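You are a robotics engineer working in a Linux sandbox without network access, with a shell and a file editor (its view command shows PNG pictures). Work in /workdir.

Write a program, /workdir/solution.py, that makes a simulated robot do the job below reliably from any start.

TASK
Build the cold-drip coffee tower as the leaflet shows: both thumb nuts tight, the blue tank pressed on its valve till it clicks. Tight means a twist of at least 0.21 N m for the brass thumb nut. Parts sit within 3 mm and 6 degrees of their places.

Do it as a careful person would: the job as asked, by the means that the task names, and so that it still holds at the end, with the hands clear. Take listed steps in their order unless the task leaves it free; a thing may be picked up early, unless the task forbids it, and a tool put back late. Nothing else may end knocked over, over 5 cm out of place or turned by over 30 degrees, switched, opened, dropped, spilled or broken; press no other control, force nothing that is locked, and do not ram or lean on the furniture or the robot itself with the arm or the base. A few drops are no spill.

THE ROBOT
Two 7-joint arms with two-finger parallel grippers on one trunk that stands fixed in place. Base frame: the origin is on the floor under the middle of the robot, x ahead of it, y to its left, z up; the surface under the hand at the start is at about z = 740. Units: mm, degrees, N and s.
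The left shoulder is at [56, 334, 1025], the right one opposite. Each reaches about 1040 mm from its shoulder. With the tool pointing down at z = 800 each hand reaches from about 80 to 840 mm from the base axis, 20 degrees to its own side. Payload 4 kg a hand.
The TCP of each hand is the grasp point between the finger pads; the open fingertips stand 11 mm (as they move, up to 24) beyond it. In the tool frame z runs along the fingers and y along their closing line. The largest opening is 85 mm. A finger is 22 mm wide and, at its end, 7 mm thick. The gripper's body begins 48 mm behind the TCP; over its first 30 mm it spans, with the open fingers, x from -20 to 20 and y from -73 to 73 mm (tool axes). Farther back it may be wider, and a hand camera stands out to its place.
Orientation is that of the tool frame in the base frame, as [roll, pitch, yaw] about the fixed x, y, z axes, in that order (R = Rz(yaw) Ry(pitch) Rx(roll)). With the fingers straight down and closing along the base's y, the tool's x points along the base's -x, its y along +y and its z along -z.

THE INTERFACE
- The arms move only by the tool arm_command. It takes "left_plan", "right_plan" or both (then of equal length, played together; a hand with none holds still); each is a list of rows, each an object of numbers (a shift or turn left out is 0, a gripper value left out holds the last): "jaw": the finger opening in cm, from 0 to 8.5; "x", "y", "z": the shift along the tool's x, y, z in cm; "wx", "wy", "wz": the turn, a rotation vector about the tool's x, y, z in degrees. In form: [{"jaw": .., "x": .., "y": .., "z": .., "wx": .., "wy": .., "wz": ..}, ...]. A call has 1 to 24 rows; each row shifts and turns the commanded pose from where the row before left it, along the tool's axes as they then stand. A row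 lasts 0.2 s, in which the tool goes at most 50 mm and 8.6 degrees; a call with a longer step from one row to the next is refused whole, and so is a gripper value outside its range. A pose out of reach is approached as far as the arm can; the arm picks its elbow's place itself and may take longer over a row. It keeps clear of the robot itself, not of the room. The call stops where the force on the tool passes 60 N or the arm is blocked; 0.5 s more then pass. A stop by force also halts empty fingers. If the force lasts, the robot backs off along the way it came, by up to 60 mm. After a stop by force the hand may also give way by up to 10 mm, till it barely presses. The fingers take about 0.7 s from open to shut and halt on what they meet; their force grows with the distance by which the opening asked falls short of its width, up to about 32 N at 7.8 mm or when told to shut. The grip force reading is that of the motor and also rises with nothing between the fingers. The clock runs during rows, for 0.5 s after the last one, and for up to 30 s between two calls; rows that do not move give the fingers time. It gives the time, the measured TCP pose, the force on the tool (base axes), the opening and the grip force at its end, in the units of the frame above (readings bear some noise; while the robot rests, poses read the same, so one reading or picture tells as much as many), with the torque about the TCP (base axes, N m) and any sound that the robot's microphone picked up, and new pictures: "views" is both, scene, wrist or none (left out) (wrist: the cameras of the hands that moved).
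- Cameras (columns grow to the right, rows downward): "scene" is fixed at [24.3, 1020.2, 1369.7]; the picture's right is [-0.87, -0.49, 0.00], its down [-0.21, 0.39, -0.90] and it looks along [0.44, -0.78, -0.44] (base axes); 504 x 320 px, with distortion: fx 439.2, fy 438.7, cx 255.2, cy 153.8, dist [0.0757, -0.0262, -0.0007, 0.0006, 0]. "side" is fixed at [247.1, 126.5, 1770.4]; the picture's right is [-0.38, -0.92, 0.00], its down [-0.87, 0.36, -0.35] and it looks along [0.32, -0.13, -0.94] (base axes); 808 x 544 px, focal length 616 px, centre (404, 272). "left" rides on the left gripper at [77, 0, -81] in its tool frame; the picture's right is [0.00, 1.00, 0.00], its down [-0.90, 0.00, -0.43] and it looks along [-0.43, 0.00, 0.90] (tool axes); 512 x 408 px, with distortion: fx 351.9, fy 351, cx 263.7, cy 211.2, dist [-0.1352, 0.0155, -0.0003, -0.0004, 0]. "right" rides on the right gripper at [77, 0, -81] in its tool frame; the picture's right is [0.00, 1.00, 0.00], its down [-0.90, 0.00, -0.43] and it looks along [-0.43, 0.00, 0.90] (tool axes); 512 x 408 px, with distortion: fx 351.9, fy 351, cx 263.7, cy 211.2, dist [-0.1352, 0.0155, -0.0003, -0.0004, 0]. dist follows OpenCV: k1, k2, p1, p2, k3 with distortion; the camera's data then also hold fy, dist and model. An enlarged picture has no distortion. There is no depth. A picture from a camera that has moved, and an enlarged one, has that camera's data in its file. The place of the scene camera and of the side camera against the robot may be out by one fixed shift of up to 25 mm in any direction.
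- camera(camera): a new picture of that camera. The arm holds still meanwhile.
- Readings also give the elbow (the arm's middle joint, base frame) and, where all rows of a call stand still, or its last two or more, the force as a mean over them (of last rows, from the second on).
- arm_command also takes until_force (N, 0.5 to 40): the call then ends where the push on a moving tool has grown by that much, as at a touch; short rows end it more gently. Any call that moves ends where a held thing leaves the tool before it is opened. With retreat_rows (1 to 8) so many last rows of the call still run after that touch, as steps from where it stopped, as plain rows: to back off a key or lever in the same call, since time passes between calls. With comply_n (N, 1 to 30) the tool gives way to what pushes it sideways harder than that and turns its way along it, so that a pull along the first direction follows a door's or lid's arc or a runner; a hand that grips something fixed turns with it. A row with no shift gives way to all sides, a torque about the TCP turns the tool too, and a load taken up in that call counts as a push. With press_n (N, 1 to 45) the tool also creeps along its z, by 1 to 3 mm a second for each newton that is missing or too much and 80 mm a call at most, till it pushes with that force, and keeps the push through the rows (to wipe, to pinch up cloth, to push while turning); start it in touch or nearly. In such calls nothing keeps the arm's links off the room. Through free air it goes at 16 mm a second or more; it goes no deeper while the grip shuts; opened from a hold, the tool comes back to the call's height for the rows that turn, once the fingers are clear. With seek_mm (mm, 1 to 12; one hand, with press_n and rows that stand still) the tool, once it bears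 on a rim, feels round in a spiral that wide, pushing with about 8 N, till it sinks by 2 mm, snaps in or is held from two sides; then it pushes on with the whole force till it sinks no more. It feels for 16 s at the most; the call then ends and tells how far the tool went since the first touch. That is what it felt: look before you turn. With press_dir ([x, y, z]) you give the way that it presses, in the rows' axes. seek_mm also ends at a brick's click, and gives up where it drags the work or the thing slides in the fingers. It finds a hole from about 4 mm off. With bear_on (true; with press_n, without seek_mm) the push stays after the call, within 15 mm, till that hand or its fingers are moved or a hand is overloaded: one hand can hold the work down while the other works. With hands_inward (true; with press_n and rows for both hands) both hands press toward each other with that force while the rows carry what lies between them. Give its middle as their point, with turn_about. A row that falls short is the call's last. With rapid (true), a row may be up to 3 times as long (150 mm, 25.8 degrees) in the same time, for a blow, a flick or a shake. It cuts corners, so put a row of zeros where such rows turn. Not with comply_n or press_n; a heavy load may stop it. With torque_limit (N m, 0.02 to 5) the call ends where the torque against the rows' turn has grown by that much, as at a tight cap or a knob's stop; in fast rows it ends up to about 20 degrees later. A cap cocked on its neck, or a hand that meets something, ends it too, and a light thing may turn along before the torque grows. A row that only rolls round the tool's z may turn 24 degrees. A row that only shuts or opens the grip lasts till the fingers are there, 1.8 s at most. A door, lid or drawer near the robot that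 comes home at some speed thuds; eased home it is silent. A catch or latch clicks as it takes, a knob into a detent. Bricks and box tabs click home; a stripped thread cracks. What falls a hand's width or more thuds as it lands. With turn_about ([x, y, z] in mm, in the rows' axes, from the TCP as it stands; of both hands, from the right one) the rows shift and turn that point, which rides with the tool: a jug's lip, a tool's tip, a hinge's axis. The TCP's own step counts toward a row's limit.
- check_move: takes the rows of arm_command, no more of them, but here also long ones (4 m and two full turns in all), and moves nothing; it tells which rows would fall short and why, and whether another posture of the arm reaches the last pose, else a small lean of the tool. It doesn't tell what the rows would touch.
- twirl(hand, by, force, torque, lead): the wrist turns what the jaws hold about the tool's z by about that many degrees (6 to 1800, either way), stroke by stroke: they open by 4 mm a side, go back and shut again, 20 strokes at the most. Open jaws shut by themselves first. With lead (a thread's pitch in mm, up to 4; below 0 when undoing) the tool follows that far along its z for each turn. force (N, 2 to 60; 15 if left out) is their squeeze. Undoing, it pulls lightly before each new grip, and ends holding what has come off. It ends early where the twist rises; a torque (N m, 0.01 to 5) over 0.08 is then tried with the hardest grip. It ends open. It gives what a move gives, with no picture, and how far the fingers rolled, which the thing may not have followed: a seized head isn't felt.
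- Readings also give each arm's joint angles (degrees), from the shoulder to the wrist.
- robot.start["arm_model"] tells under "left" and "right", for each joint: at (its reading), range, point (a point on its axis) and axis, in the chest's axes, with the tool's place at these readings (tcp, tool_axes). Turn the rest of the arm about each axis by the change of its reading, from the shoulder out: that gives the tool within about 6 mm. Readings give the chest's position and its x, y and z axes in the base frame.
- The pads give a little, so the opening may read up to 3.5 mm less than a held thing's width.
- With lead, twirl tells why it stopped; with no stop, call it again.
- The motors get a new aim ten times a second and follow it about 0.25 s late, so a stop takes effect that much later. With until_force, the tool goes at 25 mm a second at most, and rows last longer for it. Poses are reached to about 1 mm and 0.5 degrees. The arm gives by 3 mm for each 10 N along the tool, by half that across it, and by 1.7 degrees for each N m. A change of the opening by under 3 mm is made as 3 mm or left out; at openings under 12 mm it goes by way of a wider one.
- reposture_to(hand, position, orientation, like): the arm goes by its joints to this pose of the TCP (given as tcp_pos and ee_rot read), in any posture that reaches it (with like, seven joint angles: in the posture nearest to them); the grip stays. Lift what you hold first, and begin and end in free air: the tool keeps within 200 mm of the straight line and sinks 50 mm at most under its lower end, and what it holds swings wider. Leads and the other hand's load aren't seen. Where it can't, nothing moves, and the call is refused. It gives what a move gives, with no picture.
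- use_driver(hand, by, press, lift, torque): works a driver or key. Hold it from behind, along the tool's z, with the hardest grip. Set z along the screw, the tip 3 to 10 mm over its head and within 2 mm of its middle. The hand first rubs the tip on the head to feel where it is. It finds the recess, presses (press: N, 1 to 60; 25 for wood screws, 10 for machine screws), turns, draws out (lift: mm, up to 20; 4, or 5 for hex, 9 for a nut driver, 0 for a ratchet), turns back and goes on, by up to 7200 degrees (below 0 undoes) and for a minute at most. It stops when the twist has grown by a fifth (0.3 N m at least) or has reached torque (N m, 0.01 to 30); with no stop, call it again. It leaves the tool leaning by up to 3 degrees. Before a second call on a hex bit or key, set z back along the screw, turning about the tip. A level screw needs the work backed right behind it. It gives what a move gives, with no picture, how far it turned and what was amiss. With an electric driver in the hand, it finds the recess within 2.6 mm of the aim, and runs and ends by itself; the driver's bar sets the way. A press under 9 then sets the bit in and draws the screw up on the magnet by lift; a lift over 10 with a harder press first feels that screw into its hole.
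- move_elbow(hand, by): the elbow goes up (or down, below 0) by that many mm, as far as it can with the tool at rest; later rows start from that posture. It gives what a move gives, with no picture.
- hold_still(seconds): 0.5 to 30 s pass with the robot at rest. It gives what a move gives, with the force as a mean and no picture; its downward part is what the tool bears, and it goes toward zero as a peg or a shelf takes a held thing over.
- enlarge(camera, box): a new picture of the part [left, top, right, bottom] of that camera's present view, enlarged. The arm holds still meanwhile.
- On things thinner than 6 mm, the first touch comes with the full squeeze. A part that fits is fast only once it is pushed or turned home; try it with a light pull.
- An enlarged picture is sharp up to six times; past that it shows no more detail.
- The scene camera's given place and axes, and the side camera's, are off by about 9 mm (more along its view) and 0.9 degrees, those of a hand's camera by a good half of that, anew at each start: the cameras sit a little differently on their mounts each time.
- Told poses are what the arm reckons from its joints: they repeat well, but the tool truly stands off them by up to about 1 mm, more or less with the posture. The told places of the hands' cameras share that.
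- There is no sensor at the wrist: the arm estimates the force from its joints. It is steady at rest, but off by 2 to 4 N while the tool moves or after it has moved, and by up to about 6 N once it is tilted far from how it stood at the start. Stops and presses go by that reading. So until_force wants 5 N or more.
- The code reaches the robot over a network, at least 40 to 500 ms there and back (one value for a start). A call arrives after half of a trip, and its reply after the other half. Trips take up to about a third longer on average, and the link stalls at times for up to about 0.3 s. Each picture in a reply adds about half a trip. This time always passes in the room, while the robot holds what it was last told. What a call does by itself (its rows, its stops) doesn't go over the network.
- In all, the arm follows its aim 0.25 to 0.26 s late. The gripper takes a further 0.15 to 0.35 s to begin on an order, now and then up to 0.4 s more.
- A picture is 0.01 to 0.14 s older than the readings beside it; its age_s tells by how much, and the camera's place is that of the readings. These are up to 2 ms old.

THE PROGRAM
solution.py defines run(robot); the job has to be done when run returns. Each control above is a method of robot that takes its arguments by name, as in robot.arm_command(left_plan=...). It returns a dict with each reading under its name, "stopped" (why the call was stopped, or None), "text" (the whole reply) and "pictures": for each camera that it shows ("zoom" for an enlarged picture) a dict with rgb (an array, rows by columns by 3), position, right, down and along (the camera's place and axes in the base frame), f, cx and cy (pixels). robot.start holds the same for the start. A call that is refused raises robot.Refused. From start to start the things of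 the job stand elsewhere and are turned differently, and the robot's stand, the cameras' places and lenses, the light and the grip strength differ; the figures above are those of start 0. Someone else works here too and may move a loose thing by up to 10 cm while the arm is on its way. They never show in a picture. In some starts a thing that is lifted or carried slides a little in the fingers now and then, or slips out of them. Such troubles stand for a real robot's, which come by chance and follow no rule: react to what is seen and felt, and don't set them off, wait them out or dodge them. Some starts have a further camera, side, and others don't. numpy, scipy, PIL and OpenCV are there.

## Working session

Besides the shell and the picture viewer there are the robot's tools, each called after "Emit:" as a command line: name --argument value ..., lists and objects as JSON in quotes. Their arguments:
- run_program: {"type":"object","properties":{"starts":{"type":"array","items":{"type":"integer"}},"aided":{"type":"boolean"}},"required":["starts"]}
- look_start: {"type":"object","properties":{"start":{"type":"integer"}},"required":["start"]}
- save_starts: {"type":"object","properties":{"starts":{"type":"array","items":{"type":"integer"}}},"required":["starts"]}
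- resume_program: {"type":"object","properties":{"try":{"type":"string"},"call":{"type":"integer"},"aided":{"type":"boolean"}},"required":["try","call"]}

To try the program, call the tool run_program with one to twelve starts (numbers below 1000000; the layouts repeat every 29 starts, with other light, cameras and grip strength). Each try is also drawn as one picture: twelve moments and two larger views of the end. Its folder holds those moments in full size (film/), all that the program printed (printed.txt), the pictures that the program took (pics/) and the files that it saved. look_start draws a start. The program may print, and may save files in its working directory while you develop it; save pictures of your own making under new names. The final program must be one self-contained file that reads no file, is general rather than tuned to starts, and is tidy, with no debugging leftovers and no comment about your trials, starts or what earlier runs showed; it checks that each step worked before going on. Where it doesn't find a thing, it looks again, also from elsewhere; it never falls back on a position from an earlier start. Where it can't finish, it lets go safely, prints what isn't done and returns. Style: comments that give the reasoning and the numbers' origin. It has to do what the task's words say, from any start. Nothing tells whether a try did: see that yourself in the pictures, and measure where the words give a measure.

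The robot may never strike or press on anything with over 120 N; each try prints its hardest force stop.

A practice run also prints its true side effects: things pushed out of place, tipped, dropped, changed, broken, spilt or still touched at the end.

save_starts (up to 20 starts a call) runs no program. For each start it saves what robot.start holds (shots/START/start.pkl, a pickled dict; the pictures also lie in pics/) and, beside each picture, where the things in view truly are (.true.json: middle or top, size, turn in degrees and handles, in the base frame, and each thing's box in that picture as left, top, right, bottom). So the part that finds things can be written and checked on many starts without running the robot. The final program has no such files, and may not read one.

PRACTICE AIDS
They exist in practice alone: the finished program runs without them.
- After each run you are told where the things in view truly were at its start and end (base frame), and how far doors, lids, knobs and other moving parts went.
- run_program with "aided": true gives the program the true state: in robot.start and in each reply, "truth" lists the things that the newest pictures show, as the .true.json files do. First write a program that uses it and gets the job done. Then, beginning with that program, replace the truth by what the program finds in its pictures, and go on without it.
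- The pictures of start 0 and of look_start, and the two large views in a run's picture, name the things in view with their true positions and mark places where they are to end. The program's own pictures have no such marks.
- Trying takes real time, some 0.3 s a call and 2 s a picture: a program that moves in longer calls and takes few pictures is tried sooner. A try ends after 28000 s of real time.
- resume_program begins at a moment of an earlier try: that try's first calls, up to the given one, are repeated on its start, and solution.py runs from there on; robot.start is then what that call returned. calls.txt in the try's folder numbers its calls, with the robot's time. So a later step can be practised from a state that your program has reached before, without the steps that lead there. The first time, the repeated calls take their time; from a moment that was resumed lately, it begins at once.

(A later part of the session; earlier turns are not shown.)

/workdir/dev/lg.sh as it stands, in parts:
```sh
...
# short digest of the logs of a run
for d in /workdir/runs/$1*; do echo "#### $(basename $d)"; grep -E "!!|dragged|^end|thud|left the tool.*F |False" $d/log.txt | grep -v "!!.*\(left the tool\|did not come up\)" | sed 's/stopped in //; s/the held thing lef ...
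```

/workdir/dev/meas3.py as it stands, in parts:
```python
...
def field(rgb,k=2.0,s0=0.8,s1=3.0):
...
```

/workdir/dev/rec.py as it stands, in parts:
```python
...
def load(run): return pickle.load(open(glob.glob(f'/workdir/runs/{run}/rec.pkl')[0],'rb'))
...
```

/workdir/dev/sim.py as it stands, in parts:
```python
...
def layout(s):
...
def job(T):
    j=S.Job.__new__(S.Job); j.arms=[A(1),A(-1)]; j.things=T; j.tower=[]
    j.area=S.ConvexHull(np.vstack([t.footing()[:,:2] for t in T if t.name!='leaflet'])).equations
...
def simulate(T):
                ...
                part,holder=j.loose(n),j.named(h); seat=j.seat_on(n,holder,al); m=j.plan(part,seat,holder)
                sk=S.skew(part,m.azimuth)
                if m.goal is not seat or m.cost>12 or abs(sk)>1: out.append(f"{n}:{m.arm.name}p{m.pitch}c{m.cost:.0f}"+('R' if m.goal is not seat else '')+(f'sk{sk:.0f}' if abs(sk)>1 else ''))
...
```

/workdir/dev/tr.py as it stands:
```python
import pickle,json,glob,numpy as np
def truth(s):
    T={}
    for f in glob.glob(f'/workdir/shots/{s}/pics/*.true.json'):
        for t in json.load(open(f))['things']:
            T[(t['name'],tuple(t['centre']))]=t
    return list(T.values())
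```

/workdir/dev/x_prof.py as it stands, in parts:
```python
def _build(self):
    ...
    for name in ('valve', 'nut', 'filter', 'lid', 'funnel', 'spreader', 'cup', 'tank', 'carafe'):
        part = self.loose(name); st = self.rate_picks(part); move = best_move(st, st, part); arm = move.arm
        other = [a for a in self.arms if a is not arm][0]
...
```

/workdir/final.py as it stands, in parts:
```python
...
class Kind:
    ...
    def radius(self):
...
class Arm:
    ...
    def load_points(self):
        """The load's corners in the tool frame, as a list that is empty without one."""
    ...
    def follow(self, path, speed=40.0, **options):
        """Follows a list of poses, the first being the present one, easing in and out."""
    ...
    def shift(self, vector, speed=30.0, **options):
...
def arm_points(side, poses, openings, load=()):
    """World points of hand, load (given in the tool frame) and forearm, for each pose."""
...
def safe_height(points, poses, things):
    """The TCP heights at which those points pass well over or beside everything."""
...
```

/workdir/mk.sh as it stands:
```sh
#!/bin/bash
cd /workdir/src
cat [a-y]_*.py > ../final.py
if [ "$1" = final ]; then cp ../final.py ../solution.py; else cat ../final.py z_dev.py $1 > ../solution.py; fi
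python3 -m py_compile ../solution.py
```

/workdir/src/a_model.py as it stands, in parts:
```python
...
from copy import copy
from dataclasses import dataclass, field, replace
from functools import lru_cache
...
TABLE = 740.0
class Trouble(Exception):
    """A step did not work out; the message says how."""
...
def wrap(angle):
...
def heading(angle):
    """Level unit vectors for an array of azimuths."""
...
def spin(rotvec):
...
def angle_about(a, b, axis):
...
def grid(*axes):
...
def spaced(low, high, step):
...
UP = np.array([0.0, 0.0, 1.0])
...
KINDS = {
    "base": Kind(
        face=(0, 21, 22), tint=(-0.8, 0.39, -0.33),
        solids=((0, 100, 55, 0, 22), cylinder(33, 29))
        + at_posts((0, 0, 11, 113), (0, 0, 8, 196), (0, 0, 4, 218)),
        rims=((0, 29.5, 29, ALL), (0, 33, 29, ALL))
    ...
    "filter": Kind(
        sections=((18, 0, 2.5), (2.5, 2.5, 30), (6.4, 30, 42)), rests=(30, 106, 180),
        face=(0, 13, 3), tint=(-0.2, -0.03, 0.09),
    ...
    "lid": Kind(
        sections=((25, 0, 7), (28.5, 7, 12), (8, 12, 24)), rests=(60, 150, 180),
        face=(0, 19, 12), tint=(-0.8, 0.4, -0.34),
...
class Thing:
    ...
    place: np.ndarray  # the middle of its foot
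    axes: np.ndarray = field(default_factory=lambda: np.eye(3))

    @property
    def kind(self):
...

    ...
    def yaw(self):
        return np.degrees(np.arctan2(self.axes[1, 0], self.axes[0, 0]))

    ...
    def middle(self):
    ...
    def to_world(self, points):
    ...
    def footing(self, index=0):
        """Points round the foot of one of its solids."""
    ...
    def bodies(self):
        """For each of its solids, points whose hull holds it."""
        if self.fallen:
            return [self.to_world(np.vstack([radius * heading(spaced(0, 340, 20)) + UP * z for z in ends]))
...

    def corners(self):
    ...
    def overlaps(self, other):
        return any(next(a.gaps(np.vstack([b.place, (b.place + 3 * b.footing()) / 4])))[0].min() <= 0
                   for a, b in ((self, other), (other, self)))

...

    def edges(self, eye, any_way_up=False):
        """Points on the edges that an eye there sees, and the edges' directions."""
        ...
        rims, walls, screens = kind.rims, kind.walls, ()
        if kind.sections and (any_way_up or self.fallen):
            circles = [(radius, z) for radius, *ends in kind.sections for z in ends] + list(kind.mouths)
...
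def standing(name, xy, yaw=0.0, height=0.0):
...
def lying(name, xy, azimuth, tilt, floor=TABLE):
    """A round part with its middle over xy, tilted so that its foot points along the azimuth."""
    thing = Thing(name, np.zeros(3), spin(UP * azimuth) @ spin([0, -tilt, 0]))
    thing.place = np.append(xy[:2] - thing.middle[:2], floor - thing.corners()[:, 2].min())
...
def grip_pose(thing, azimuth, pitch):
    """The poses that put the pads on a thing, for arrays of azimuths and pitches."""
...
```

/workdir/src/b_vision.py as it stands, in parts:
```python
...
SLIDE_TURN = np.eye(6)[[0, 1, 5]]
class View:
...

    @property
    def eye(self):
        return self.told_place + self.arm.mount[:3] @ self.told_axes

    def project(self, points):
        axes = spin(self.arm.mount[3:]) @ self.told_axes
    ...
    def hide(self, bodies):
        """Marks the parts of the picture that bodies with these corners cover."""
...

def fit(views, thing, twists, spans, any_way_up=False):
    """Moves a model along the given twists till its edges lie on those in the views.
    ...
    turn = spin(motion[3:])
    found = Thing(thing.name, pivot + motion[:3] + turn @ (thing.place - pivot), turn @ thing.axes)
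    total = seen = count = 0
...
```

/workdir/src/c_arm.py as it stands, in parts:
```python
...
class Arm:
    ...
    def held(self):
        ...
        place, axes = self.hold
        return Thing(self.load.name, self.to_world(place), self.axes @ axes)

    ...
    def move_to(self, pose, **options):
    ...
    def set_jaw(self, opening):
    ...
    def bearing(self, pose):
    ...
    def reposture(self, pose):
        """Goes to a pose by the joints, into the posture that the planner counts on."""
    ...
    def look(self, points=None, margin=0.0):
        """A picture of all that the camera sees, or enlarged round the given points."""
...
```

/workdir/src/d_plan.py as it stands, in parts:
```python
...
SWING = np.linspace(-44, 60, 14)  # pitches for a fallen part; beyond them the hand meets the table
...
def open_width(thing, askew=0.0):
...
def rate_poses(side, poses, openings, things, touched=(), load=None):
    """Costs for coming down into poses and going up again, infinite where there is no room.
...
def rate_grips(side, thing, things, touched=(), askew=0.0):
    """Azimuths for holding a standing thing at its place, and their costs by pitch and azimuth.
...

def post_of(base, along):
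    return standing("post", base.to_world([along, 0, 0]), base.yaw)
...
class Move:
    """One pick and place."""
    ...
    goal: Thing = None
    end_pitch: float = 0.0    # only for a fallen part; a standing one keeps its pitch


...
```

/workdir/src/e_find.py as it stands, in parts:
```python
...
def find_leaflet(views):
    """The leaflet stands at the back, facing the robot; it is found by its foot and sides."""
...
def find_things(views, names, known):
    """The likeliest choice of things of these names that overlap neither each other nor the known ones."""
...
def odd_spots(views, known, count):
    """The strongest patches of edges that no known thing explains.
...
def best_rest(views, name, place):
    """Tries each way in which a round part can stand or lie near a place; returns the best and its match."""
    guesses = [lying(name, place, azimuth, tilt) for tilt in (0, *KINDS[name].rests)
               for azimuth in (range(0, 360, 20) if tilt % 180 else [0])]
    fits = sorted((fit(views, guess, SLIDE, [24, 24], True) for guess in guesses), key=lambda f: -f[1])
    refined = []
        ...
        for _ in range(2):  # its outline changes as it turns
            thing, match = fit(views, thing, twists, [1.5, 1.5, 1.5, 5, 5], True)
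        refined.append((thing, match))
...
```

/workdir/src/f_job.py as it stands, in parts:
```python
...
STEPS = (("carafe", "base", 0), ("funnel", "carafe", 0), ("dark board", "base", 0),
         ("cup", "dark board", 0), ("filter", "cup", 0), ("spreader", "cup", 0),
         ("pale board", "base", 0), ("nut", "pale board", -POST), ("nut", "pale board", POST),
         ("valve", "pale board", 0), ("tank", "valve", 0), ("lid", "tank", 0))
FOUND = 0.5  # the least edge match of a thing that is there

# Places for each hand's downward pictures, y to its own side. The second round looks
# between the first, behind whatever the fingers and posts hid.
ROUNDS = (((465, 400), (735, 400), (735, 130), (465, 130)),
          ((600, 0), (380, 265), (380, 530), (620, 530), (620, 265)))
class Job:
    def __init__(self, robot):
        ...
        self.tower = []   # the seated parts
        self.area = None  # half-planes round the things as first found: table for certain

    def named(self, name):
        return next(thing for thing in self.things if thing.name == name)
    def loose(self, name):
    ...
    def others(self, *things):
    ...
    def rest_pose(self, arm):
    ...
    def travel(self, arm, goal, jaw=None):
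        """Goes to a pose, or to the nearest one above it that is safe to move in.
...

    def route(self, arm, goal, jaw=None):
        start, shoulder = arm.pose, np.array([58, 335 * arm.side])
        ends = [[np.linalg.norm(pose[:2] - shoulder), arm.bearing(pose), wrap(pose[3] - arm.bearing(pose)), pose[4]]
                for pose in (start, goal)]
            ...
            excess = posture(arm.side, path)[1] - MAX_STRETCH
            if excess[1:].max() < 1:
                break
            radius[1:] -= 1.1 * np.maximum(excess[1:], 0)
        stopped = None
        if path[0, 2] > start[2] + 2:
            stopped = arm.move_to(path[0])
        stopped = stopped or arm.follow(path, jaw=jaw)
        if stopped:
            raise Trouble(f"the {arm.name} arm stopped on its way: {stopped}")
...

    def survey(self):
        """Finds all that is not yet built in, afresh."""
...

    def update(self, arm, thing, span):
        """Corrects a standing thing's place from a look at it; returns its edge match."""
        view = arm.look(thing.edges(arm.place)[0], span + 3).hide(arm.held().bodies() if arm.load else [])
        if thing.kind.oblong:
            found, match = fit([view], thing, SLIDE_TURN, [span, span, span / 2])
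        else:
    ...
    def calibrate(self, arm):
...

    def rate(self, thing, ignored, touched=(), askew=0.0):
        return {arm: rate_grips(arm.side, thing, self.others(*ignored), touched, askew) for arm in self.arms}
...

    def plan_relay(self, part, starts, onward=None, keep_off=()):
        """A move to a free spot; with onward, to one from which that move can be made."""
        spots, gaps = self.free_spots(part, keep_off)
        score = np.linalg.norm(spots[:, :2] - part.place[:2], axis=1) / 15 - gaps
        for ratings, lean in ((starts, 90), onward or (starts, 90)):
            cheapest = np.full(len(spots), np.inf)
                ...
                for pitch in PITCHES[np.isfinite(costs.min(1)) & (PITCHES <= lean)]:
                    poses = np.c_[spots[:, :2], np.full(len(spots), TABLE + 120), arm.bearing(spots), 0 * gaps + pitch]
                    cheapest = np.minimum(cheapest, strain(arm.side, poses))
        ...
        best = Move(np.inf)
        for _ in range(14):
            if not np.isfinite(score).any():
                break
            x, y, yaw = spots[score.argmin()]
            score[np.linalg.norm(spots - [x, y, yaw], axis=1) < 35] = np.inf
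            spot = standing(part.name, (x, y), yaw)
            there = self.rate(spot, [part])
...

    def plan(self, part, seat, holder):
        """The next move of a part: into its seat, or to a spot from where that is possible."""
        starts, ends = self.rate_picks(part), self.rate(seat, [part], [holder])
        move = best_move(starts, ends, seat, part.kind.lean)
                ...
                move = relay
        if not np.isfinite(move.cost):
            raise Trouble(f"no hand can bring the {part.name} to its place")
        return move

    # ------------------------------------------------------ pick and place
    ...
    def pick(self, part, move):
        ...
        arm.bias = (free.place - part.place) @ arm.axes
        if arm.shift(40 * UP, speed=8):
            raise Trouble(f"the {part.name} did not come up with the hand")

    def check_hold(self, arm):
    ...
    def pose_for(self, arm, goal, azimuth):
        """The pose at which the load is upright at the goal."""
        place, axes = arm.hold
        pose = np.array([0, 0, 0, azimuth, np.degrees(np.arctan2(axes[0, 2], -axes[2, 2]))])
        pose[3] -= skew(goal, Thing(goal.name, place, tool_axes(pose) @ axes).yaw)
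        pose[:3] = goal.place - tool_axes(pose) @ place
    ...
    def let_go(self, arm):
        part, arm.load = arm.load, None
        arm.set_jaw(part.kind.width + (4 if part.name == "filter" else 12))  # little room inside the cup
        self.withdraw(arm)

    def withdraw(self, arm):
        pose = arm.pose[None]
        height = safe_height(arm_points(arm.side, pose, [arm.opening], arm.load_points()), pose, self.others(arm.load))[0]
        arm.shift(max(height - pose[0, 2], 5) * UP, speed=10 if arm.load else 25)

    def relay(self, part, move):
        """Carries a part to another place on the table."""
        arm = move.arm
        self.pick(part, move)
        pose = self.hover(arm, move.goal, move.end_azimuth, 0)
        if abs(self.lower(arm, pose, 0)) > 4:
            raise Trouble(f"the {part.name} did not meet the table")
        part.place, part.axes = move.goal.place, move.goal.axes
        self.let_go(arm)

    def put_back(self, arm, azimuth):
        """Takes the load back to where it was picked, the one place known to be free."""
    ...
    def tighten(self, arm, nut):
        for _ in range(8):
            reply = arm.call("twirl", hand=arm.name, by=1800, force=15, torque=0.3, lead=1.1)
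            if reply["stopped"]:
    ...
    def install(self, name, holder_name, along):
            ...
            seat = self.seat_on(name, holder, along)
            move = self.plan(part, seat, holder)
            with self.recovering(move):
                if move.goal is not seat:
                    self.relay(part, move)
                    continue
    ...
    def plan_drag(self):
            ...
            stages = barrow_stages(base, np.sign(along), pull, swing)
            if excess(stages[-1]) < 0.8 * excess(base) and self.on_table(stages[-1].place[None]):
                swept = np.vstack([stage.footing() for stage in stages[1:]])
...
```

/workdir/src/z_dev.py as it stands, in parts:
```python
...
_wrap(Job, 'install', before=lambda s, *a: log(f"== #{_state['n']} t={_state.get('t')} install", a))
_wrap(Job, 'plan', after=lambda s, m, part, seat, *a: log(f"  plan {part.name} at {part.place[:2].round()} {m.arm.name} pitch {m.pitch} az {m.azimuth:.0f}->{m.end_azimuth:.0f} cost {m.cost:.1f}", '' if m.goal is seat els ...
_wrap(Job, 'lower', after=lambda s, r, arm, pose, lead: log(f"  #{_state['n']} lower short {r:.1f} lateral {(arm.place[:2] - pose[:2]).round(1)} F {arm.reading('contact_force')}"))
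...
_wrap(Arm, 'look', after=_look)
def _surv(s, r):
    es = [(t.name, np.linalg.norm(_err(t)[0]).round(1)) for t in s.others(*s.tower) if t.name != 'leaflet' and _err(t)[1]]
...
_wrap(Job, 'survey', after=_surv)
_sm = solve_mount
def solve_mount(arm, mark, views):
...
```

```bash
cd /workdir && python3 - <<'EOF'
def rep(a,b,n=1):
    global s
    assert s.count(a)>=1,a
    s=s.replace(a,b) if n==0 else s.replace(a,b,n)
p='src/a_model.py'; s=open(p).read()
rep('''    @property
    def fallen(self):
        return bool(self.kind.sections) and self.axes[2, 2] < 0.93

''','')
rep('''    axes: np.ndarray = field(default_factory=lambda: np.eye(3))
''','''    axes: np.ndarray
    fallen: bool = False
''')
rep("dataclass, field, replace","dataclass, replace")
rep("np.arctan2(self.axes[1, 0], self.axes[0, 0])","np.arctan2(-self.axes[0, 1], self.axes[1, 1])")
rep("def edges(self, eye, any_way_up=False):","def edges(self, eye):")
rep("if kind.sections and (any_way_up or self.fallen):","if self.fallen:")
rep("spin(UP * azimuth) @ spin([0, -tilt, 0]))","spin(UP * azimuth) @ spin([0, -tilt, 0]), fallen=True)")
rep("rests=(30, 106, 180)","rests=(12, 106, 180)")
rep("rests=(60, 150, 180)","rests=(70, 150, 180)")
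rep('''        return any(next(a.gaps(np.vstack([b.place, (b.place + 3 * b.footing()) / 4])))[0].min() <= 0''','''        return any(next(a.gaps(np.vstack([b.middle, (b.middle + 3 * b.bodies()[0]) / 4])))[0].min() <= 0''')
open(p,'w').write(s)
p='src/b_vision.py'; s=open(p).read()
rep(", any_way_up=False","");rep(", any_way_up","",0)
rep("found = Thing(thing.name, pivot + motion[:3] + turn @ (thing.place - pivot), turn @ thing.axes)","found = replace(thing, place=pivot + motion[:3] + turn @ (thing.place - pivot), axes=turn @ thing.axes)")
open(p,'w').write(s)
p='src/c_arm.py'; s=open(p).read()
rep("return Thing(self.load.name, self.to_world(place), self.axes @ axes)","return replace(self.load, place=self.to_world(place), axes=self.axes @ axes)")
open(p,'w').write(s)
p='src/d_plan.py'; s=open(p).read()
rep('''    end_pitch: float = 0.0    # only for a fallen part; a standing one keeps its pitch
''','')
rep('''def post_of(''','''def spread_out(spots, score, count):
    """The spots with the lowest scores, no two of them alike."""
    chosen, score = [], score.copy()
    while len(chosen) < count and np.isfinite(score).any():
        chosen.append(spots[score.argmin()])
        score[np.linalg.norm(spots - chosen[-1], axis=1) < 35] = np.inf
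    return chosen


def post_of(''')
open(p,'w').write(s)
p='src/e_find.py'; s=open(p).read()
rep("[24, 24], True)","[24, 24])"); rep("5, 5], True)","5, 5])")
rep("lying(name, place, azimuth, tilt) for","lying(name, place, azimuth, tilt, place[2]) for")
open(p,'w').write(s)

p='src/f_job.py'; s=open(p).read()
rep('''        self.area = None  # half-planes round the things as first found: table for certain
''','''        self.area = None  # half-planes round the things as first found: table for certain
        self.mishaps = []  # the arm and its pose, for each time that something went wrong
''')
a=s.index("    def survey(self):"); b=s.index("    def update(self")
s=s[:a]+'''    def missing(self):
        wanted = Counter(["base"] + [step[0] for step in STEPS])
        return list((wanted - Counter(thing.name for thing in self.things)).elements())

    def survey(self, hints=()):
        """Finds all that is not yet built in, afresh; hints are places where a lost part may be."""
        before, views = self.things, []
        for stations in ROUNDS:
            for arm in self.arms:
                for x, y in stations:
                    self.travel(arm, np.array([x, y * arm.side, 1080, 0, DOWNWARD]), jaw=85)
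                    views.append(arm.look())
            things = [find_leaflet(views)]
            things += [self.base, *self.tower] if self.tower else find_things(views, ["base"], things)
            wanted = [step[0] for step in STEPS[len(self.tower):]]
            self.things = things + find_things(views, wanted + ["tube"], things)
            if not self.missing():
                break
        if all(arm.mount.any() for arm in self.arms):
            # From above, a part that has moved may look the same upside down.
            for part in self.others(*self.tower):
                if part.kind.sections and not any(
                        old.name == part.name and np.linalg.norm(old.place - part.place) < 15 for old in before):
                    self.things.remove(part)
                    self.inspect(part.name, part.place)
            for name in self.missing():
                spots = [spot for spot in odd_spots(views, self.things, 12) if self.inset(spot[None]) > -70]
                any(self.inspect(name, place) for place in [*spots[:2], *hints, *spots[2:5]] if KINDS[name].sections)
        if self.missing():
            raise Trouble(f"the {' and the '.join(self.missing())} cannot be found")

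    def inspect(self, name, place):
        """Looks closely, from three sides, for a round part in any position; True if it is there."""
        arm, views = self.arms[int(place[1] < 0)], []
        azimuth = arm.bearing(place)
        for back, aside in ((35, 0), (110, 85), (110, -85)):
            spot = place + 95 * UP - back * heading(azimuth) + aside * heading(azimuth + 90)
            self.travel(arm, np.r_[spot, azimuth, DOWNWARD], jaw=85)
            view = arm.look(Thing(name, place, np.eye(3)).corners(), 35)
            views.append(view.hide([body for thing in self.others(*self.tower) if thing.kind.sections
                                    for body in thing.bodies()]))
        part, match = best_rest(views, name, place)
        if part.tilt < 6:
            height = part.place[2] - TABLE
            part = standing(name, part.place, height=height * (height > 3))
        if match > FOUND:
            self.things.append(part)
        return match > FOUND

'''+s[b:]
rep('''        if thing.kind.oblong:
            found, match = fit([view], thing, SLIDE_TURN''','''        if thing.kind.oblong or thing.fallen:
            found, match = fit([view], thing, SLIDE_TURN''')
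rep('''FOUND = 0.5  # the least edge match of a thing that is there
''','''FOUND = 0.5      # the least edge match of a thing that is there
DOWNWARD = 25.5  # the pitch at which the camera looks straight down
''')
a=s.index("    def rate(self"); b=s.index("    def plan_relay(")
s=s[:a]+'''    def wariness(self, arm, place, azimuths):
        """A cost that keeps a hand from repeating a move that went wrong."""
        return sum(5.0 * (abs(wrap(azimuths - pose[3])) < 20) for who, pose in self.mishaps
                   if who is arm and np.linalg.norm(pose[:2] - place[:2]) < 40)

    def rate(self, thing, ignored, touched=(), askew=0.0):
        ratings = {arm: rate_grips(arm.side, thing, self.others(*ignored), touched, askew) for arm in self.arms}
        return {arm: (azimuths, costs + self.wariness(arm, thing.place, azimuths))
                for arm, (azimuths, costs) in ratings.items()}

    def rate_picks(self, part):
        """A board that no hand can take square, being too far off, is taken askew."""
        for askew in (0, 12, 22):
            ratings = self.rate(part, [part], self.under(part), askew)
            if not part.kind.oblong or any(np.isfinite(costs).any() for _, costs in ratings.values()):
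                break
        return ratings

    def under(self, part):
        return [thing for thing in self.others(part) if part.corners()[:, 2].min() > TABLE + 3 and thing.overlaps(part)]

    def inset(self, points):
        """How far sets of points stay inside the area that is known to be table."""
        return -(points[..., :2] @ self.area[:, :2].T + self.area[:, 2]).max((-1, -2))

    def free_spots(self, part, keep_off=()):
        """Places on the table with room for a part, and a score that favours near and roomy ones."""
        spots = grid(spaced(340, 800, 20), spaced(-600, 600, 20), spaced(0, 150, 30) if part.kind.oblong else [0])
        rim = standing(part.name, (0, 0)).footing()
        points = rim @ spin(spots[:, 2:] * UP).transpose(0, 2, 1) + (spots * [1, 1, 0])[:, None]
        gaps = np.minimum(60, self.inset(points) + 14)
        for thing in [*self.others(part), *keep_off]:
            inside = np.linalg.norm(spots[:, :2] - thing.place[:2], axis=1) < 50
            gaps = np.minimum(gaps, np.where(inside, 0, next(thing.gaps(points))[0].min(1)))
        score = np.linalg.norm(spots[:, :2] - part.place[:2], axis=1) / 15 - gaps
        return spots[gaps > 14], score[gaps > 14]

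'''+s[b:]
rep('''        spots, gaps = self.free_spots(part, keep_off)
        score = np.linalg.norm(spots[:, :2] - part.place[:2], axis=1) / 15 - gaps
''','''        spots, score = self.free_spots(part, keep_off)
''')
rep("arm.bearing(spots), 0 * gaps + pitch]","arm.bearing(spots), np.full(len(spots), pitch)]")
rep('''        for _ in range(14):
            if not np.isfinite(score).any():
                break
            x, y, yaw = spots[score.argmin()]
            score[np.linalg.norm(spots - [x, y, yaw], axis=1) < 35] = np.inf
''','''        for x, y, yaw in spread_out(spots, score, 14):
''')
rep('''    def plan(self, part, seat, holder):
        """The next move of a part: into its seat, or to a spot from where that is possible."""
        starts''','''    def plan_lay(self, arm, part, tilt, pitch):
        """The best spot and azimuth for laying a fallen part down at that tilt with that pitch."""
        spots, score = self.free_spots(part)
        score += abs(np.linalg.norm(spots[:, :2] - [58, 335 * arm.side], axis=1) - 480) / 8
        goals = [lying(part.name, spot, azimuth, tilt) for spot in spread_out(spots, score, 8) for azimuth in range(0, 360, 30)]
        costs = np.array([np.linalg.norm(goal.place - part.place) / 100 for goal in goals])
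        # There has to be room for the start of the next swing too.
        for needed in [pitch] + [SWING[-2] if tilt > 0 else SWING[0]] * (tilt != 0):
            poses = np.array([grip_pose(goal, goal.yaw, needed) for goal in goals]).reshape(-1, 5)
            costs += rate_poses(arm.side, poses, [part.width, open_width(part)], self.others(part))
        return min(zip(costs, goals), key=lambda option: option[0], default=(np.inf, part))

    def plan_turn(self, part):
        """The move that brings a fallen part nearest to upright.

        The closing line lies across the part, so its tilt changes as much as the hand's
        pitch. If it lies badly for that, it is first laid down in a better place.
        """
        foot, on_end = -part.axes[:, 2], part.tilt > 170
        turns = np.arange(0, 360, 15) if on_end else np.array([0, 180])
        azimuths, pitches = grid(angle_about(heading(0), foot * [1, 1, 0], UP) + turns, SWING).T
        signs = np.sign(pitches if on_end else heading(azimuths) @ foot)
        picks = {arm: self.wariness(arm, part.middle, azimuths) + rate_poses(
            arm.side, grip_pose(part, azimuths, pitches), [part.width, open_width(part)],
            self.others(part), self.under(part)) for arm in self.arms}
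        moves = [Move(np.inf)]
        for tilt in (0, *part.kind.rests):
            ends = pitches + signs * (tilt - part.tilt)
            for arm, costs in picks.items():
                costs = np.where((ends > SWING[0] - 2) & (ends < SWING[-1] + 2), costs, np.inf)
                for i in np.argsort(costs + abs(ends) / 12)[:min(3, np.isfinite(costs).sum())]:
                    cost, goal = self.plan_lay(arm, part, signs[i] * tilt, ends[i])
                    moves.append(Move(costs[i] + cost, arm, pitches[i], azimuths[i], goal.yaw, goal))
            if any(np.isfinite(move.cost) for move in moves):
                break
        return min(moves, key=lambda move: move.cost)

    def plan(self, part, seat, holder):
        """The next move of a part: into its seat, or to a spot from where that is possible."""
        if part.fallen:
            return self.plan_turn(part)
        starts''')
rep('''        if not np.isfinite(move.cost):
            raise Trouble(f"no hand can bring the {part.name} to its place")
        return move
''','''        return move
''')
rep('''            move = self.plan(part, seat, holder)
''','''            move = self.plan(part, seat, holder)
            if not np.isfinite(move.cost):
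                raise Trouble(f"no hand can bring the {name} to its place")
''')
rep('''        """The pose at which the load is upright at the goal."""
        place, axes = arm.hold
        pose = np.array([0, 0, 0, azimuth, np.degrees(np.arctan2(axes[0, 2], -axes[2, 2]))])
''','''        """The pose at which the load is at the goal, tilted as the goal is."""
        place, axes = arm.hold
        pitch = np.arctan2(axes[0, 2], -axes[2, 2]) + np.arctan2(-heading(azimuth) @ goal.axes[:, 2], goal.axes[2, 2])
        pose = np.array([0, 0, 0, azimuth, wrap(np.degrees(pitch))])
''')
rep('''        arm.set_jaw(part.kind.width + (4 if part.name == "filter" else 12))  # little room inside the cup
''','''        arm.set_jaw(part.width + (4 if part.width < 14 else 12))  # little room round the filter in its cup
''')
rep('''        pose = self.hover(arm, move.goal, move.end_azimuth, 0)
        if abs(self.lower(arm, pose, 0)) > 4:
            raise Trouble(f"the {part.name} did not meet the table")
        part.place, part.axes = move.goal.place, move.goal.axes
        self.let_go(arm)
''','''        lead = 14 * part.fallen  # after a swing, the pads' corners may touch first
        pose = self.hover(arm, move.goal, move.end_azimuth, lead)
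        if not -4 < self.lower(arm, pose, lead) < 4 + lead:
            raise Trouble(f"the {part.name} did not meet the table")
        part.place, part.axes = move.goal.place, move.goal.axes
        self.let_go(arm)
        if part.fallen:
            self.things.remove(part)
            if not self.inspect(part.name, np.append(part.middle[:2], TABLE)):
                self.survey()
''')
rep('''            arm = move.arm
            if arm.holding:
                with suppress(Trouble):
                    self.put_back(arm, move.azimuth)
            if arm.holding:
                raise
            arm.load = None
''','''            arm = move.arm
            self.mishaps.append((arm, arm.pose))
            if arm.holding:
                with suppress(Trouble):
                    self.put_back(arm, move.azimuth)
            if arm.holding:
                raise
            self.things, arm.load = self.others(arm.load), None
''')
rep("            self.withdraw(arm)\n            self.survey()","            self.withdraw(arm)\n            self.survey([move.goal.place] if move.goal else [])")
rep("self.on_table(stages[-1].place[None])","self.inset(stages[-1].place[None]) > 0")
rep("        for _ in range(8):\n            part, holder","        for _ in range(14):\n            part, holder")
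open(p,'w').write(s)

p='src/z_dev.py'; s=open(p).read()
rep("log(f\"  plan {part.name} at {part.place[:2].round()} {m.arm.name}","m.arm and log(f\"  plan {part.name} at {part.place[:2].round()} {m.arm.name}")
rep("f'RELAY {m.goal.place[:2]}'","f'RELAY {m.goal.place[:2].round()} tilt {part.tilt:.0f}->{m.goal.tilt:.0f}'")
rep("def _surv(s, r):","def _surv(s, r, *a):")
rep("_sm = solve_mount","""_br = best_rest
def best_rest(views, name, place):
    t, m = _br(views, name, place); log(f"  #{_state['n']} inspect {name} at {place.round()} m={m:.2f} tilt {t.tilt:.0f} low {t.corners()[:, 2].min() - TABLE:.1f} {_true(t)}")
    REC.setdefault('inspect', []).append(dict(n=_state['n'], name=name, place=place, views=[_pack(v) for v in views], truth=_err(t)[1])); return t, m
_sm = solve_mount""")
open(p,'w').write(s)
EOF
cat > dev/x_fall.py <<'EOF'
# lays parts down (or drops them) and has the program stand them up again
import os
def _setup(self):
    for arm in self.arms: arm.move_to(np.r_[400, 400 * arm.side, 1130, arm.pose[3:]])
    for arm in self.arms: arm.reposture(self.rest_pose(arm))
    self.survey()
    self.area = ConvexHull(np.vstack([t.footing()[:, :2] for t in self.things if t.name != "leaflet"])).equations
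    for arm in self.arms: self.calibrate(arm)
    self.survey()
def _tip(self, name, tilt):
    for _ in range(6):
        part = self.loose(name)
        if part.tilt > tilt - 12: return
        p = lying(name, part.middle, part.yaw, 0.1) if part.tilt < 6 else part
        foot = -p.axes[:, 2]; free = p.tilt < 6
        az, pi = grid(angle_about(heading(0), foot * [1, 1, 0], UP) + (np.arange(0, 360, 15) if free else np.array([0, 180])), SWING).T
        sg = -np.sign(pi) if free else np.sign(heading(az) @ foot)
        moves = []
        for goal_tilt in sorted({min(tilt, p.tilt + d) for d in (104, 90, 0)})[::-1]:
            ends = pi + sg * (goal_tilt - p.tilt)
            for arm in self.arms:
                c = np.where((ends > -46) & (ends < 62), rate_poses(arm.side, grip_pose(p, az, pi), [p.width, open_width(p)], self.others(part)), np.inf)
                for i in np.argsort(c)[:min(2, np.isfinite(c).sum())]:
                    self.things[self.things.index(part)] = p
                    cost, goal = self.plan_lay(arm, p, sg[i] * goal_tilt, ends[i])
                    self.things[self.things.index(p)] = part
                    if np.isfinite(cost): moves.append(Move(c[i] + cost, arm, pi[i], az[i], goal.yaw, goal))
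            if moves: break
        if not moves: return log('cannot tip', name)
        move = min(moves, key=lambda m: m.cost); self.things[self.things.index(part)] = p
        log(f'== tip {name} {p.tilt:.0f} -> {move.goal.tilt:.0f} pitch {move.pitch}')
        with self.recovering(move): self.relay(p, move)
def _build(self):
    _setup(self)
    for name, tilts in FALLS:
        for tilt in tilts: _tip(self, name, tilt)
        for _ in range(6):
            part = next((t for t in self.things if t.name == name and t.fallen), None)
            if not part: break
            move = self.plan(part, None, None)
            if not move.arm: log('no plan'); break
            with self.recovering(move): self.relay(part, move)
        self.things.insert(0, self.things.pop()) 
Job.build = _build
FALLS = [('valve', (56, 128)), ('nut', (90, 180)), ('tank', (90, 180)), ('filter', (100,)), ('cup', (90, 180)), ('carafe', (90, 180))]
EOF
sed -i 's/^        part = self.loose(name)$/        part = [t for t in self.things if t.name == name][-1]/; /self.things.insert(0/d' dev/x_fall.py
sed -i 's/"!!|dragged|/"!!|dragged|inspect|== tip|tilt.*->|no plan|cannot|Error|/' dev/lg.sh
./mk.sh ../dev/x_fall.py; cd dev;  OMP_NUM_THREADS=1 timeout 550 python3 sim.py
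```

```text
multiprocessing.pool.RemoteTraceback: 
"""
Traceback (most recent call last):
  File "/workdir/dev/sim.py", line 45, in one
    t=time.time(); return f'{s} {simulate(layout(s))} [{time.time()-t:.0f}s]'
                                 ~~~~~~~~^^^^^^^^^^^
  File "/workdir/dev/sim.py", line 36, in simulate
    part,holder=j.loose(n),j.named(h); seat=j.seat_on(n,holder,al); m=j.plan(part,seat,holder)
                                                                      ~~~~~~^^^^^^^^^^^^^^^^^^
  File "/workdir/final.py", line 1296, in plan
    starts, ends = self.rate_picks(part), self.rate(seat, [part], [holder])
                   ~~~~~~~~~~~~~~~^^^^^^
  File "/workdir/final.py", line 1211, in rate_picks
    ratings = self.rate(part, [part], self.under(part), askew)
  File "/workdir/final.py", line 1205, in rate
    return {arm: (azimuths, costs + self.wariness(arm, thing.place, azimuths))
                                    ~~~~~~~~~~~~~^^^^^^^^^^^^^^^^^^^^^^^^^^^^
  File "/workdir/final.py", line 1200, in wariness
    return sum(5.0 * (abs(wrap(azimuths - pose[3])) < 20) for who, pose in self.mishaps
                                                                           ^^^^^^^^^^^^
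AttributeError: 'Job' object has no attribute 'mishaps'
"""

The above exception was the direct cause of the following exception:

Traceback (most recent call last):
  File "/workdir/dev/sim.py", line 49, in <module>
    for o in p.imap(one,range(20)): print(o)
             ~~~~~~^^^^^^^^^^^^^^^
AttributeError: 'Job' object has no attribute 'mishaps'
```

Emit:
run_program --starts '[0]' --aided true

```text
start 0: the program ran to its end; ended at 147 s after 81 calls; force stops 0; side effects: none; picture: runs/019_start0/film.png
truly, at the start (base frame, mm): tower base middle [585.0, -19.0, 849.0], turned -89.0 degrees; clear carafe middle [386.0, 224.0, 770.0], turned 93.0 degrees; black funnel middle [513.0, 252.0, 748.0], turned -127.0 degrees; dark shelf board middle [451.0, 26.0, 746.0], turned -74.0 degrees; amber grounds cup middle [502.0, 366.0, 767.0], turned -151.0 degrees; mesh filter middle [719.0, -11.0, 761.0], turned 171.0 degrees; white drip spreader middle [644.0, 321.0, 747.0], turned 113.0 degrees; pale shelf board middle [487.0, -417.0, 746.0], turned -23.0 degrees; steel drip valve middle [562.0, -254.0, 761.0], turned 50.0 degrees; wooden tank lid middle [760.0, -216.0, 752.0], turned 39.0 degrees; brass thumb nut middle [351.0, -22.0, 747.0], turned -124.0 degrees; brass thumb nut middle [417.0, -168.0, 747.0], turned 177.0 degrees; blue water tank middle [670.0, 173.0, 773.0], turned -41.0 degrees
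truly, at the end (base frame, mm): tower base middle [585.0, -19.0, 849.0], turned -89.0 degrees; clear carafe middle [386.0, 224.0, 770.0], turned 93.0 degrees; black funnel middle [513.0, 252.0, 748.0], turned -127.0 degrees; dark shelf board middle [451.0, 26.0, 746.0], turned -74.0 degrees; amber grounds cup middle [502.0, 366.0, 767.0], turned -151.0 degrees; mesh filter middle [719.0, -11.0, 761.0], turned 171.0 degrees; white drip spreader middle [644.0, 321.0, 747.0], turned 113.0 degrees; pale shelf board middle [487.0, -417.0, 746.0], turned -23.0 degrees; steel drip valve middle [562.0, -254.0, 761.0], turned 50.0 degrees; wooden tank lid middle [760.0, -216.0, 752.0], turned 39.0 degrees; brass thumb nut middle [351.0, -22.0, 747.0], turned -124.0 degrees; brass thumb nut middle [417.0, -168.0, 747.0], turned 177.0 degrees; blue water tank middle [670.0, 173.0, 773.0], turned -41.0 degrees
TypeError: can't multiply sequence by non-int of type 'numpy.bool'
```

```bash
cd /workdir && sed -i 's/\* (tilt != 0):/* bool(tilt):/' src/f_job.py && sed -i 's/j.things=T; j.tower=\[\]/j.things=T; j.tower=[]; j.mishaps=[]/' dev/sim.py && python3 - <<'EOF'
p='/workdir/dev/sim.py'; s=open(p).read()
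s=s.replace("                sk=S.skew","                if not m.arm: raise S.Trouble('no move '+n)\n                sk=S.skew")
open(p,'w').write(s)
EOF
./mk.sh ../dev/x_fall.py; cd dev;  OMP_NUM_THREADS=1 timeout 550 python3 sim.py
cat > t14.py <<'EOF'
from sim import *
import sys
def trial(a):
    s,seed=a; rng=np.random.default_rng(seed); T=layout(s); j=job(T); t0=time.time()
    names=[n for n,_,_ in S.STEPS]; k=rng.choice([0,1,3,4,5,7,7,9,9,10,11]); name=names[k]
    for n,h,al in S.STEPS[:k]:
        p=j.loose(n); seat=j.seat_on(n,j.named(h),al); p.place,p.axes=seat.place,seat.axes; j.tower.append(p)
    old=j.loose(name); j.things.remove(old); tilt=rng.choice([r for r in old.kind.rests if r not in(12,70,78)])
    for _ in range(200):
        part=S.lying(name,old.place[:2]+rng.normal(0,40,2),rng.uniform(0,360),tilt)
        if min(next(t.gaps(part.corners()))[0].min() for t in j.things)>3: break
    j.things.append(part); out=f'{s} {name} {part.middle[:2].round()} {tilt}'
    for _ in range(5):
        m=j.plan_turn(part)
        if not m.arm: return out+' FAIL'
        out+=f' >{m.goal.tilt:.0f}({m.arm.name}p{m.pitch:.0f}c{m.cost:.0f})'; part.place,part.axes=m.goal.place,m.goal.axes
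        if round(m.goal.tilt) in(0,12,70,78): return out+f' [{time.time()-t0:.0f}s]'
    return out+' LOOP'
if __name__=='__main__':
    from multiprocessing import get_context
    with get_context('spawn').Pool(2) as p:
        for o in p.imap(trial,[(i%17,i) for i in range(int(sys.argv[1]),int(sys.argv[2]))]): print(o)
EOF
OMP_NUM_THREADS=1 timeout 400 python3 t14.py 0 30
```

```text
0  [7s]
1 carafe:Rp28c12R dark board:Lp12c12R filter:Lp0c7R [18s]
2  [7s]
3 clear:pale board slide[-47.  22.]/-30 Rp12 c12 slide[-8.  6.]/6 Lp12 c12 filter:Lp20c10R nut:Rp0c9R [21s]
4  [8s]
5 clear:nut slide[-149.  -18.]/-354 Rp12 c12 carafe:Lp28c12R pale board:Rp20c10sk-12 [15s]
6 slide[-35.  38.]/30 Lp12 c13 [9s]
7  [8s]
8  [8s]
9 slide[-37. -32.]/12 Rp12 c12 [9s]
10 filter:Lp0c7R [13s]
11  [7s]
12 filter:Lp12c9R [12s]
13  [7s]
14 slide[-10.   1.]/6 Rp12 c12 filter:Lp44c16R [10s]
15  [7s]
16  [8s]
17 clear:tank slide[-105.   -5.]/0 Rp12 c12 nut:Rp5c10R [17s]
18 slide[-20.   6.]/12 Lp12 c12 filter:Lp20c10R nut:Rp12c11R [14s]
19  [6s]
0 tank [665. 199.] 180 >90(Lp-44c20) >0(Lp-44c13) [2s]
1 nut [631. -49.] 180 >90(Rp-44c20) >0(Rp-44c13) [2s]
2 tank [ 653. -243.] 90 >90(Rp-4c13) >0(Rp-44c14) [1s]
3 valve [ 671. -292.] 56 >0(Rp4c28) [0s]
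4 valve [ 587. -277.] 180 >128(Rp-12c17) >56(Rp-44c18) >0(Rp-44c8) [3s]
5 valve [ 474. -244.] 180 >128(Rp-28c15) >56(Rp-44c17) >0(Rp-44c8) [3s]
6 spreader [784. 192.] 180 >78(Lp-44c22) [1s]
7 lid [ 587. -531.] 180 >150(Rp-20c12) >70(Rp-36c18) [2s]
8 valve [ 389. -291.] 56 >0(Rp-44c9) [1s]
9 spreader [563.  38.] 180 >78(Lp-44c21) [1s]
10 valve [ 371. -341.] 180 >128(Rp-44c14) >56(Lp-44c17) >0(Rp12c8) [3s]
11 funnel [498. 102.] 180 >78(Rp-44c27) [1s]
12 nut [467. 109.] 90 >0(Lp-36c15) [0s]
13 tank [367.   7.] 180 >90(Lp-44c21) >0(Lp-44c14) [2s]
14 funnel [458. -54.] 180 >78(Rp-44c20) [1s]
15 lid [ 555. -376.] 180 >150(Rp-28c11) >70(Rp-44c17) [2s]
16 nut [699. -88.] 180 >90(Rp-44c20) >0(Lp44c13) [2s]
0 valve [ 576. -276.] 180 >128(Rp-28c14) >56(Rp-36c16) >0(Rp-44c8) [3s]
1 tank [ 474. -273.] 90 >90(Rp-4c14) >0(Rp-44c14) [1s]
2 nut [ 787. -266.] 90 >90(Rp20c21) >0(Rp-44c14) [1s]
3 tank [ 736. -141.] 90 >90(Rp4c14) >0(Rp-44c14) [1s]
4 filter [ 736. -123.] 180 >106(Lp60c22) >12(Lp-44c21) [1s]
5 valve [ 479. -286.] 128 >56(Rp-36c18) >0(Rp-36c8) [2s]
6 carafe [496.  70.] 180 >90(Rp-28c25) >0(Rp-44c14) [1s]
7 spreader [512. 260.] 180 >78(Lp-44c20) [1s]
8 nut [ 477. -115.] 90 >90(Lp4c13) >0(Lp-44c13) [1s]
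9 tank [ 417. -376.] 90 >0(Lp44c15) [0s]
10 carafe [ 442. -170.] 180 >90(Rp-36c22) >0(Rp-44c13) [1s]
11 valve [ 526. -499.] 180 >128(Rp-36c14) >56(Rp-44c16) >0(Rp-44c8) [2s]
12 lid [ 413. -283.] 150 >70(Rp-20c22) [1s]
```

Emit:
run_program --starts '[0]' --aided true

```text
start 0: the program ran to its end; ended at 186 s after 89 calls; force stops 0; side effects: none; picture: runs/020_start0/film.png
truly, at the start (base frame, mm): tower base middle [585.0, -19.0, 849.0], turned -89.0 degrees; clear carafe middle [386.0, 224.0, 770.0], turned 93.0 degrees; black funnel middle [513.0, 252.0, 748.0], turned -127.0 degrees; dark shelf board middle [451.0, 26.0, 746.0], turned -74.0 degrees; amber grounds cup middle [502.0, 366.0, 767.0], turned -151.0 degrees; mesh filter middle [719.0, -11.0, 761.0], turned 171.0 degrees; white drip spreader middle [644.0, 321.0, 747.0], turned 113.0 degrees; pale shelf board middle [487.0, -417.0, 746.0], turned -23.0 degrees; steel drip valve middle [562.0, -254.0, 761.0], turned 50.0 degrees; wooden tank lid middle [760.0, -216.0, 752.0], turned 39.0 degrees; brass thumb nut middle [351.0, -22.0, 747.0], turned -124.0 degrees; brass thumb nut middle [417.0, -168.0, 747.0], turned 177.0 degrees; blue water tank middle [670.0, 173.0, 773.0], turned -41.0 degrees
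truly, at the end (base frame, mm): tower base middle [585.0, -19.0, 849.0], turned -89.0 degrees; clear carafe middle [386.0, 224.0, 770.0], turned 93.0 degrees; black funnel middle [513.0, 252.0, 748.0], turned -127.0 degrees; dark shelf board middle [451.0, 26.0, 746.0], turned -74.0 degrees; amber grounds cup middle [502.0, 366.0, 767.0], turned -151.0 degrees; mesh filter middle [719.0, -11.0, 761.0], turned 171.0 degrees; white drip spreader middle [644.0, 321.0, 747.0], turned 113.0 degrees; pale shelf board middle [487.0, -417.0, 746.0], turned -23.0 degrees; steel drip valve middle [562.0, -254.0, 761.0], turned 50.0 degrees; wooden tank lid middle [760.0, -216.0, 752.0], turned 39.0 degrees; brass thumb nut middle [351.0, -22.0, 747.0], turned -124.0 degrees; brass thumb nut middle [417.0, -168.0, 747.0], turned 177.0 degrees; blue water tank middle [670.0, 173.0, 773.0], turned -41.0 degrees
TypeError: 'NoneType' object is not subscriptable
```

```bash
cd /workdir && dev/lg.sh 020 130
```

```text
#### 020_start0
== tip valve 0 -> 56 pitch 20.0
TypeError: 'NoneType' object is not subscriptable
end 89 185.5 {}
```

```bash
cd /workdir && tail -22 runs/020_start0/log.txt | cut -c1-200
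```

```text
    #59 route right miss [-65. -12.  -0.   0.   0.] joints [  7.  67. -13.  30.  12.  84. 101.] off [ 0. -0.  3.  1. -3. -1.  1.]
      #62 arm_command ['right hand out of reach, approached as far as the arm can: row 1 (row 1: joint 4 at its end (1 is at the shoulder)'] F [-0.2, 1.4, -1.5] [-0.41, -0.01, -0.01] [743.2, -207.2, 9
    #62 route right miss [-13.  12. -44.   0.  -0.] joints [ 11.  69.  58.   2. -57. 110. 105.] off [  2.   2.  74.  -8. -72.   5.   2.]
  mount right True on lid [-0.6   0.07 -1.5  -0.46  0.09  0.32] rms [0.2  0.32 0.44] err [ 0.4 -0.8  0. ] tilt 0
    #64 route right miss [-1.  0. -1. -0.  0.] joints [ 28.  40. 104.  87. -40. 101.  55.] off [ 88.  25. 150.   2. -51.  17.  57.]
    #74 route right miss [-0.  0.  0. -0. -0.] joints [ 28.  40. 104.  87. -40. 102.  55.] off [ 87.  25. 149.   2. -51.  17.  57.]
    #74 reposture right elbow off [195. 219. -90.]
  survey #83 worst [('cup', np.float64(2.0)), ('carafe', np.float64(1.8))] tube [array([ 451., -329.])]
== tip valve 0 -> 56 pitch 20.0
    #87 fit valve approach m=1.11 d=[-0.9  0.5  0. ] err [-0.5 -0.   0. ] tilt 0
Traceback (most recent call last):
  File "solution.py", line 1697, in run
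  File "solution.py", line 1596, in run
  File "solution.py", line 1736, in _build
  File "solution.py", line 1732, in _tip
  File "solution.py", line 1407, in relay
  File "solution.py", line 1324, in pick
  File "solution.py", line 1152, in update
  File "solution.py", line 749, in look
TypeError: 'NoneType' object is not subscriptable

end 89 185.5 {}
```

```bash
cd /workdir && python3 - <<'EOF'
def rep(a,b,n=1):
    global s
    assert s.count(a)>=1,a
    s=s.replace(a,b) if n==0 else s.replace(a,b,n)
p='src/f_job.py'; s=open(p).read()
rep("thing.edges(arm.place)[0]","thing.edges(arm.to_world(arm.lens_place))[0]")
rep('''        start, shoulder = arm.pose, np.array([58, 335 * arm.side])
''','''        self.withdraw(arm)
        start, shoulder = arm.pose, np.array([58, 335 * arm.side])
''')
rep('''            if excess[1:].max() < 1:
                break
            radius[1:] -= 1.1 * np.maximum(excess[1:], 0)
        stopped = None
        if path[0, 2] > start[2] + 2:
            stopped = arm.move_to(path[0])
        stopped = stopped or arm.follow(path, jaw=jaw)
''','''            if excess.max() < 1:
                break
            radius -= 1.1 * np.maximum(excess, 0)
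        stopped = arm.follow([np.r_[start[:3], path[0, 3:]], *path], jaw=jaw)
''')
a=s.index("    def withdraw(self, arm):"); b=s.index("    def relay(self")
s=s[:a]+s[b:]
rep('''    def route(self, arm, goal, jaw=None):''','''    def withdraw(self, arm):
        """Goes straight up till hand and load are clear of everything."""
        pose = arm.pose[None]
        points = arm_points(arm.side, pose, [arm.opening], arm.load_points())
        rise = safe_height(points, pose, self.others(arm.load))[0] - pose[0, 2]
        stopped = rise > 4 and arm.shift(rise * UP, speed=12 if arm.load else 25)
        if stopped:
            raise Trouble(f"the {arm.name} arm stopped on its way up: {stopped}")

    def route(self, arm, goal, jaw=None):''')
rep('''        if arm.shift(40 * UP, speed=8):
            raise Trouble(f"the {part.name} did not come up with the hand")
''','''        self.withdraw(arm)
''')
open(p,'w').write(s)
EOF
sed -i 's/grep -v "!!.\*\\(left the tool\\|did not come up\\)"/grep -v "!!.*left the tool"/' dev/lg.sh; ./mk.sh ../dev/x_fall.py
```

```text
(no output)
```

Emit:
run_program --starts '[0]' --aided true

```text
start 0: the program ran to its end; ended at 1345 s after 709 calls; force stops 0; side effects: none; picture: runs/021_start0/film.png
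truly, at the start (base frame, mm): tower base middle [585.0, -19.0, 849.0], turned -89.0 degrees; clear carafe middle [386.0, 224.0, 770.0], turned 93.0 degrees; black funnel middle [513.0, 252.0, 748.0], turned -127.0 degrees; dark shelf board middle [451.0, 26.0, 746.0], turned -74.0 degrees; amber grounds cup middle [502.0, 366.0, 767.0], turned -151.0 degrees; mesh filter middle [719.0, -11.0, 761.0], turned 171.0 degrees; white drip spreader middle [644.0, 321.0, 747.0], turned 113.0 degrees; pale shelf board middle [487.0, -417.0, 746.0], turned -23.0 degrees; steel drip valve middle [562.0, -254.0, 761.0], turned 50.0 degrees; wooden tank lid middle [760.0, -216.0, 752.0], turned 39.0 degrees; brass thumb nut middle [351.0, -22.0, 747.0], turned -124.0 degrees; brass thumb nut middle [417.0, -168.0, 747.0], turned 177.0 degrees; blue water tank middle [670.0, 173.0, 773.0], turned -41.0 degrees
truly, at the end (base frame, mm): tower base middle [585.0, -19.0, 849.0], turned -89.0 degrees; clear carafe middle [386.0, 224.0, 770.0], turned 93.0 degrees; black funnel middle [513.0, 252.0, 748.0], turned -127.0 degrees; dark shelf board middle [451.0, 26.0, 746.0], turned -74.0 degrees; amber grounds cup middle [502.0, 366.0, 767.0], turned -151.0 degrees; mesh filter middle [719.0, -11.0, 761.0], turned 171.0 degrees; white drip spreader middle [644.0, 321.0, 747.0], turned 113.0 degrees; pale shelf board middle [487.0, -417.0, 746.0], turned -23.0 degrees; steel drip valve middle [580.0, -259.0, 761.0], turned 154.0 degrees; wooden tank lid middle [760.0, -216.0, 752.0], turned 39.0 degrees; brass thumb nut middle [498.0, -201.0, 747.0], turned -105.0 degrees; brass thumb nut middle [417.0, -168.0, 747.0], turned 177.0 degrees; blue water tank middle [504.0, 159.0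, 769.0], turned 150.0 degrees
Looking again: the valve is not where it should be.
Looking again: the nut is not where it should be.
Looking again: the nut is not where it should be.
Looking again: the nut is not where it should be.
Looking again: the nut is not where it should be.
Looking again: the nut is not where it should be.
Looking again: the tank is not seen clearly in the fingers.
Refused: it found no way there; nothing moved
```

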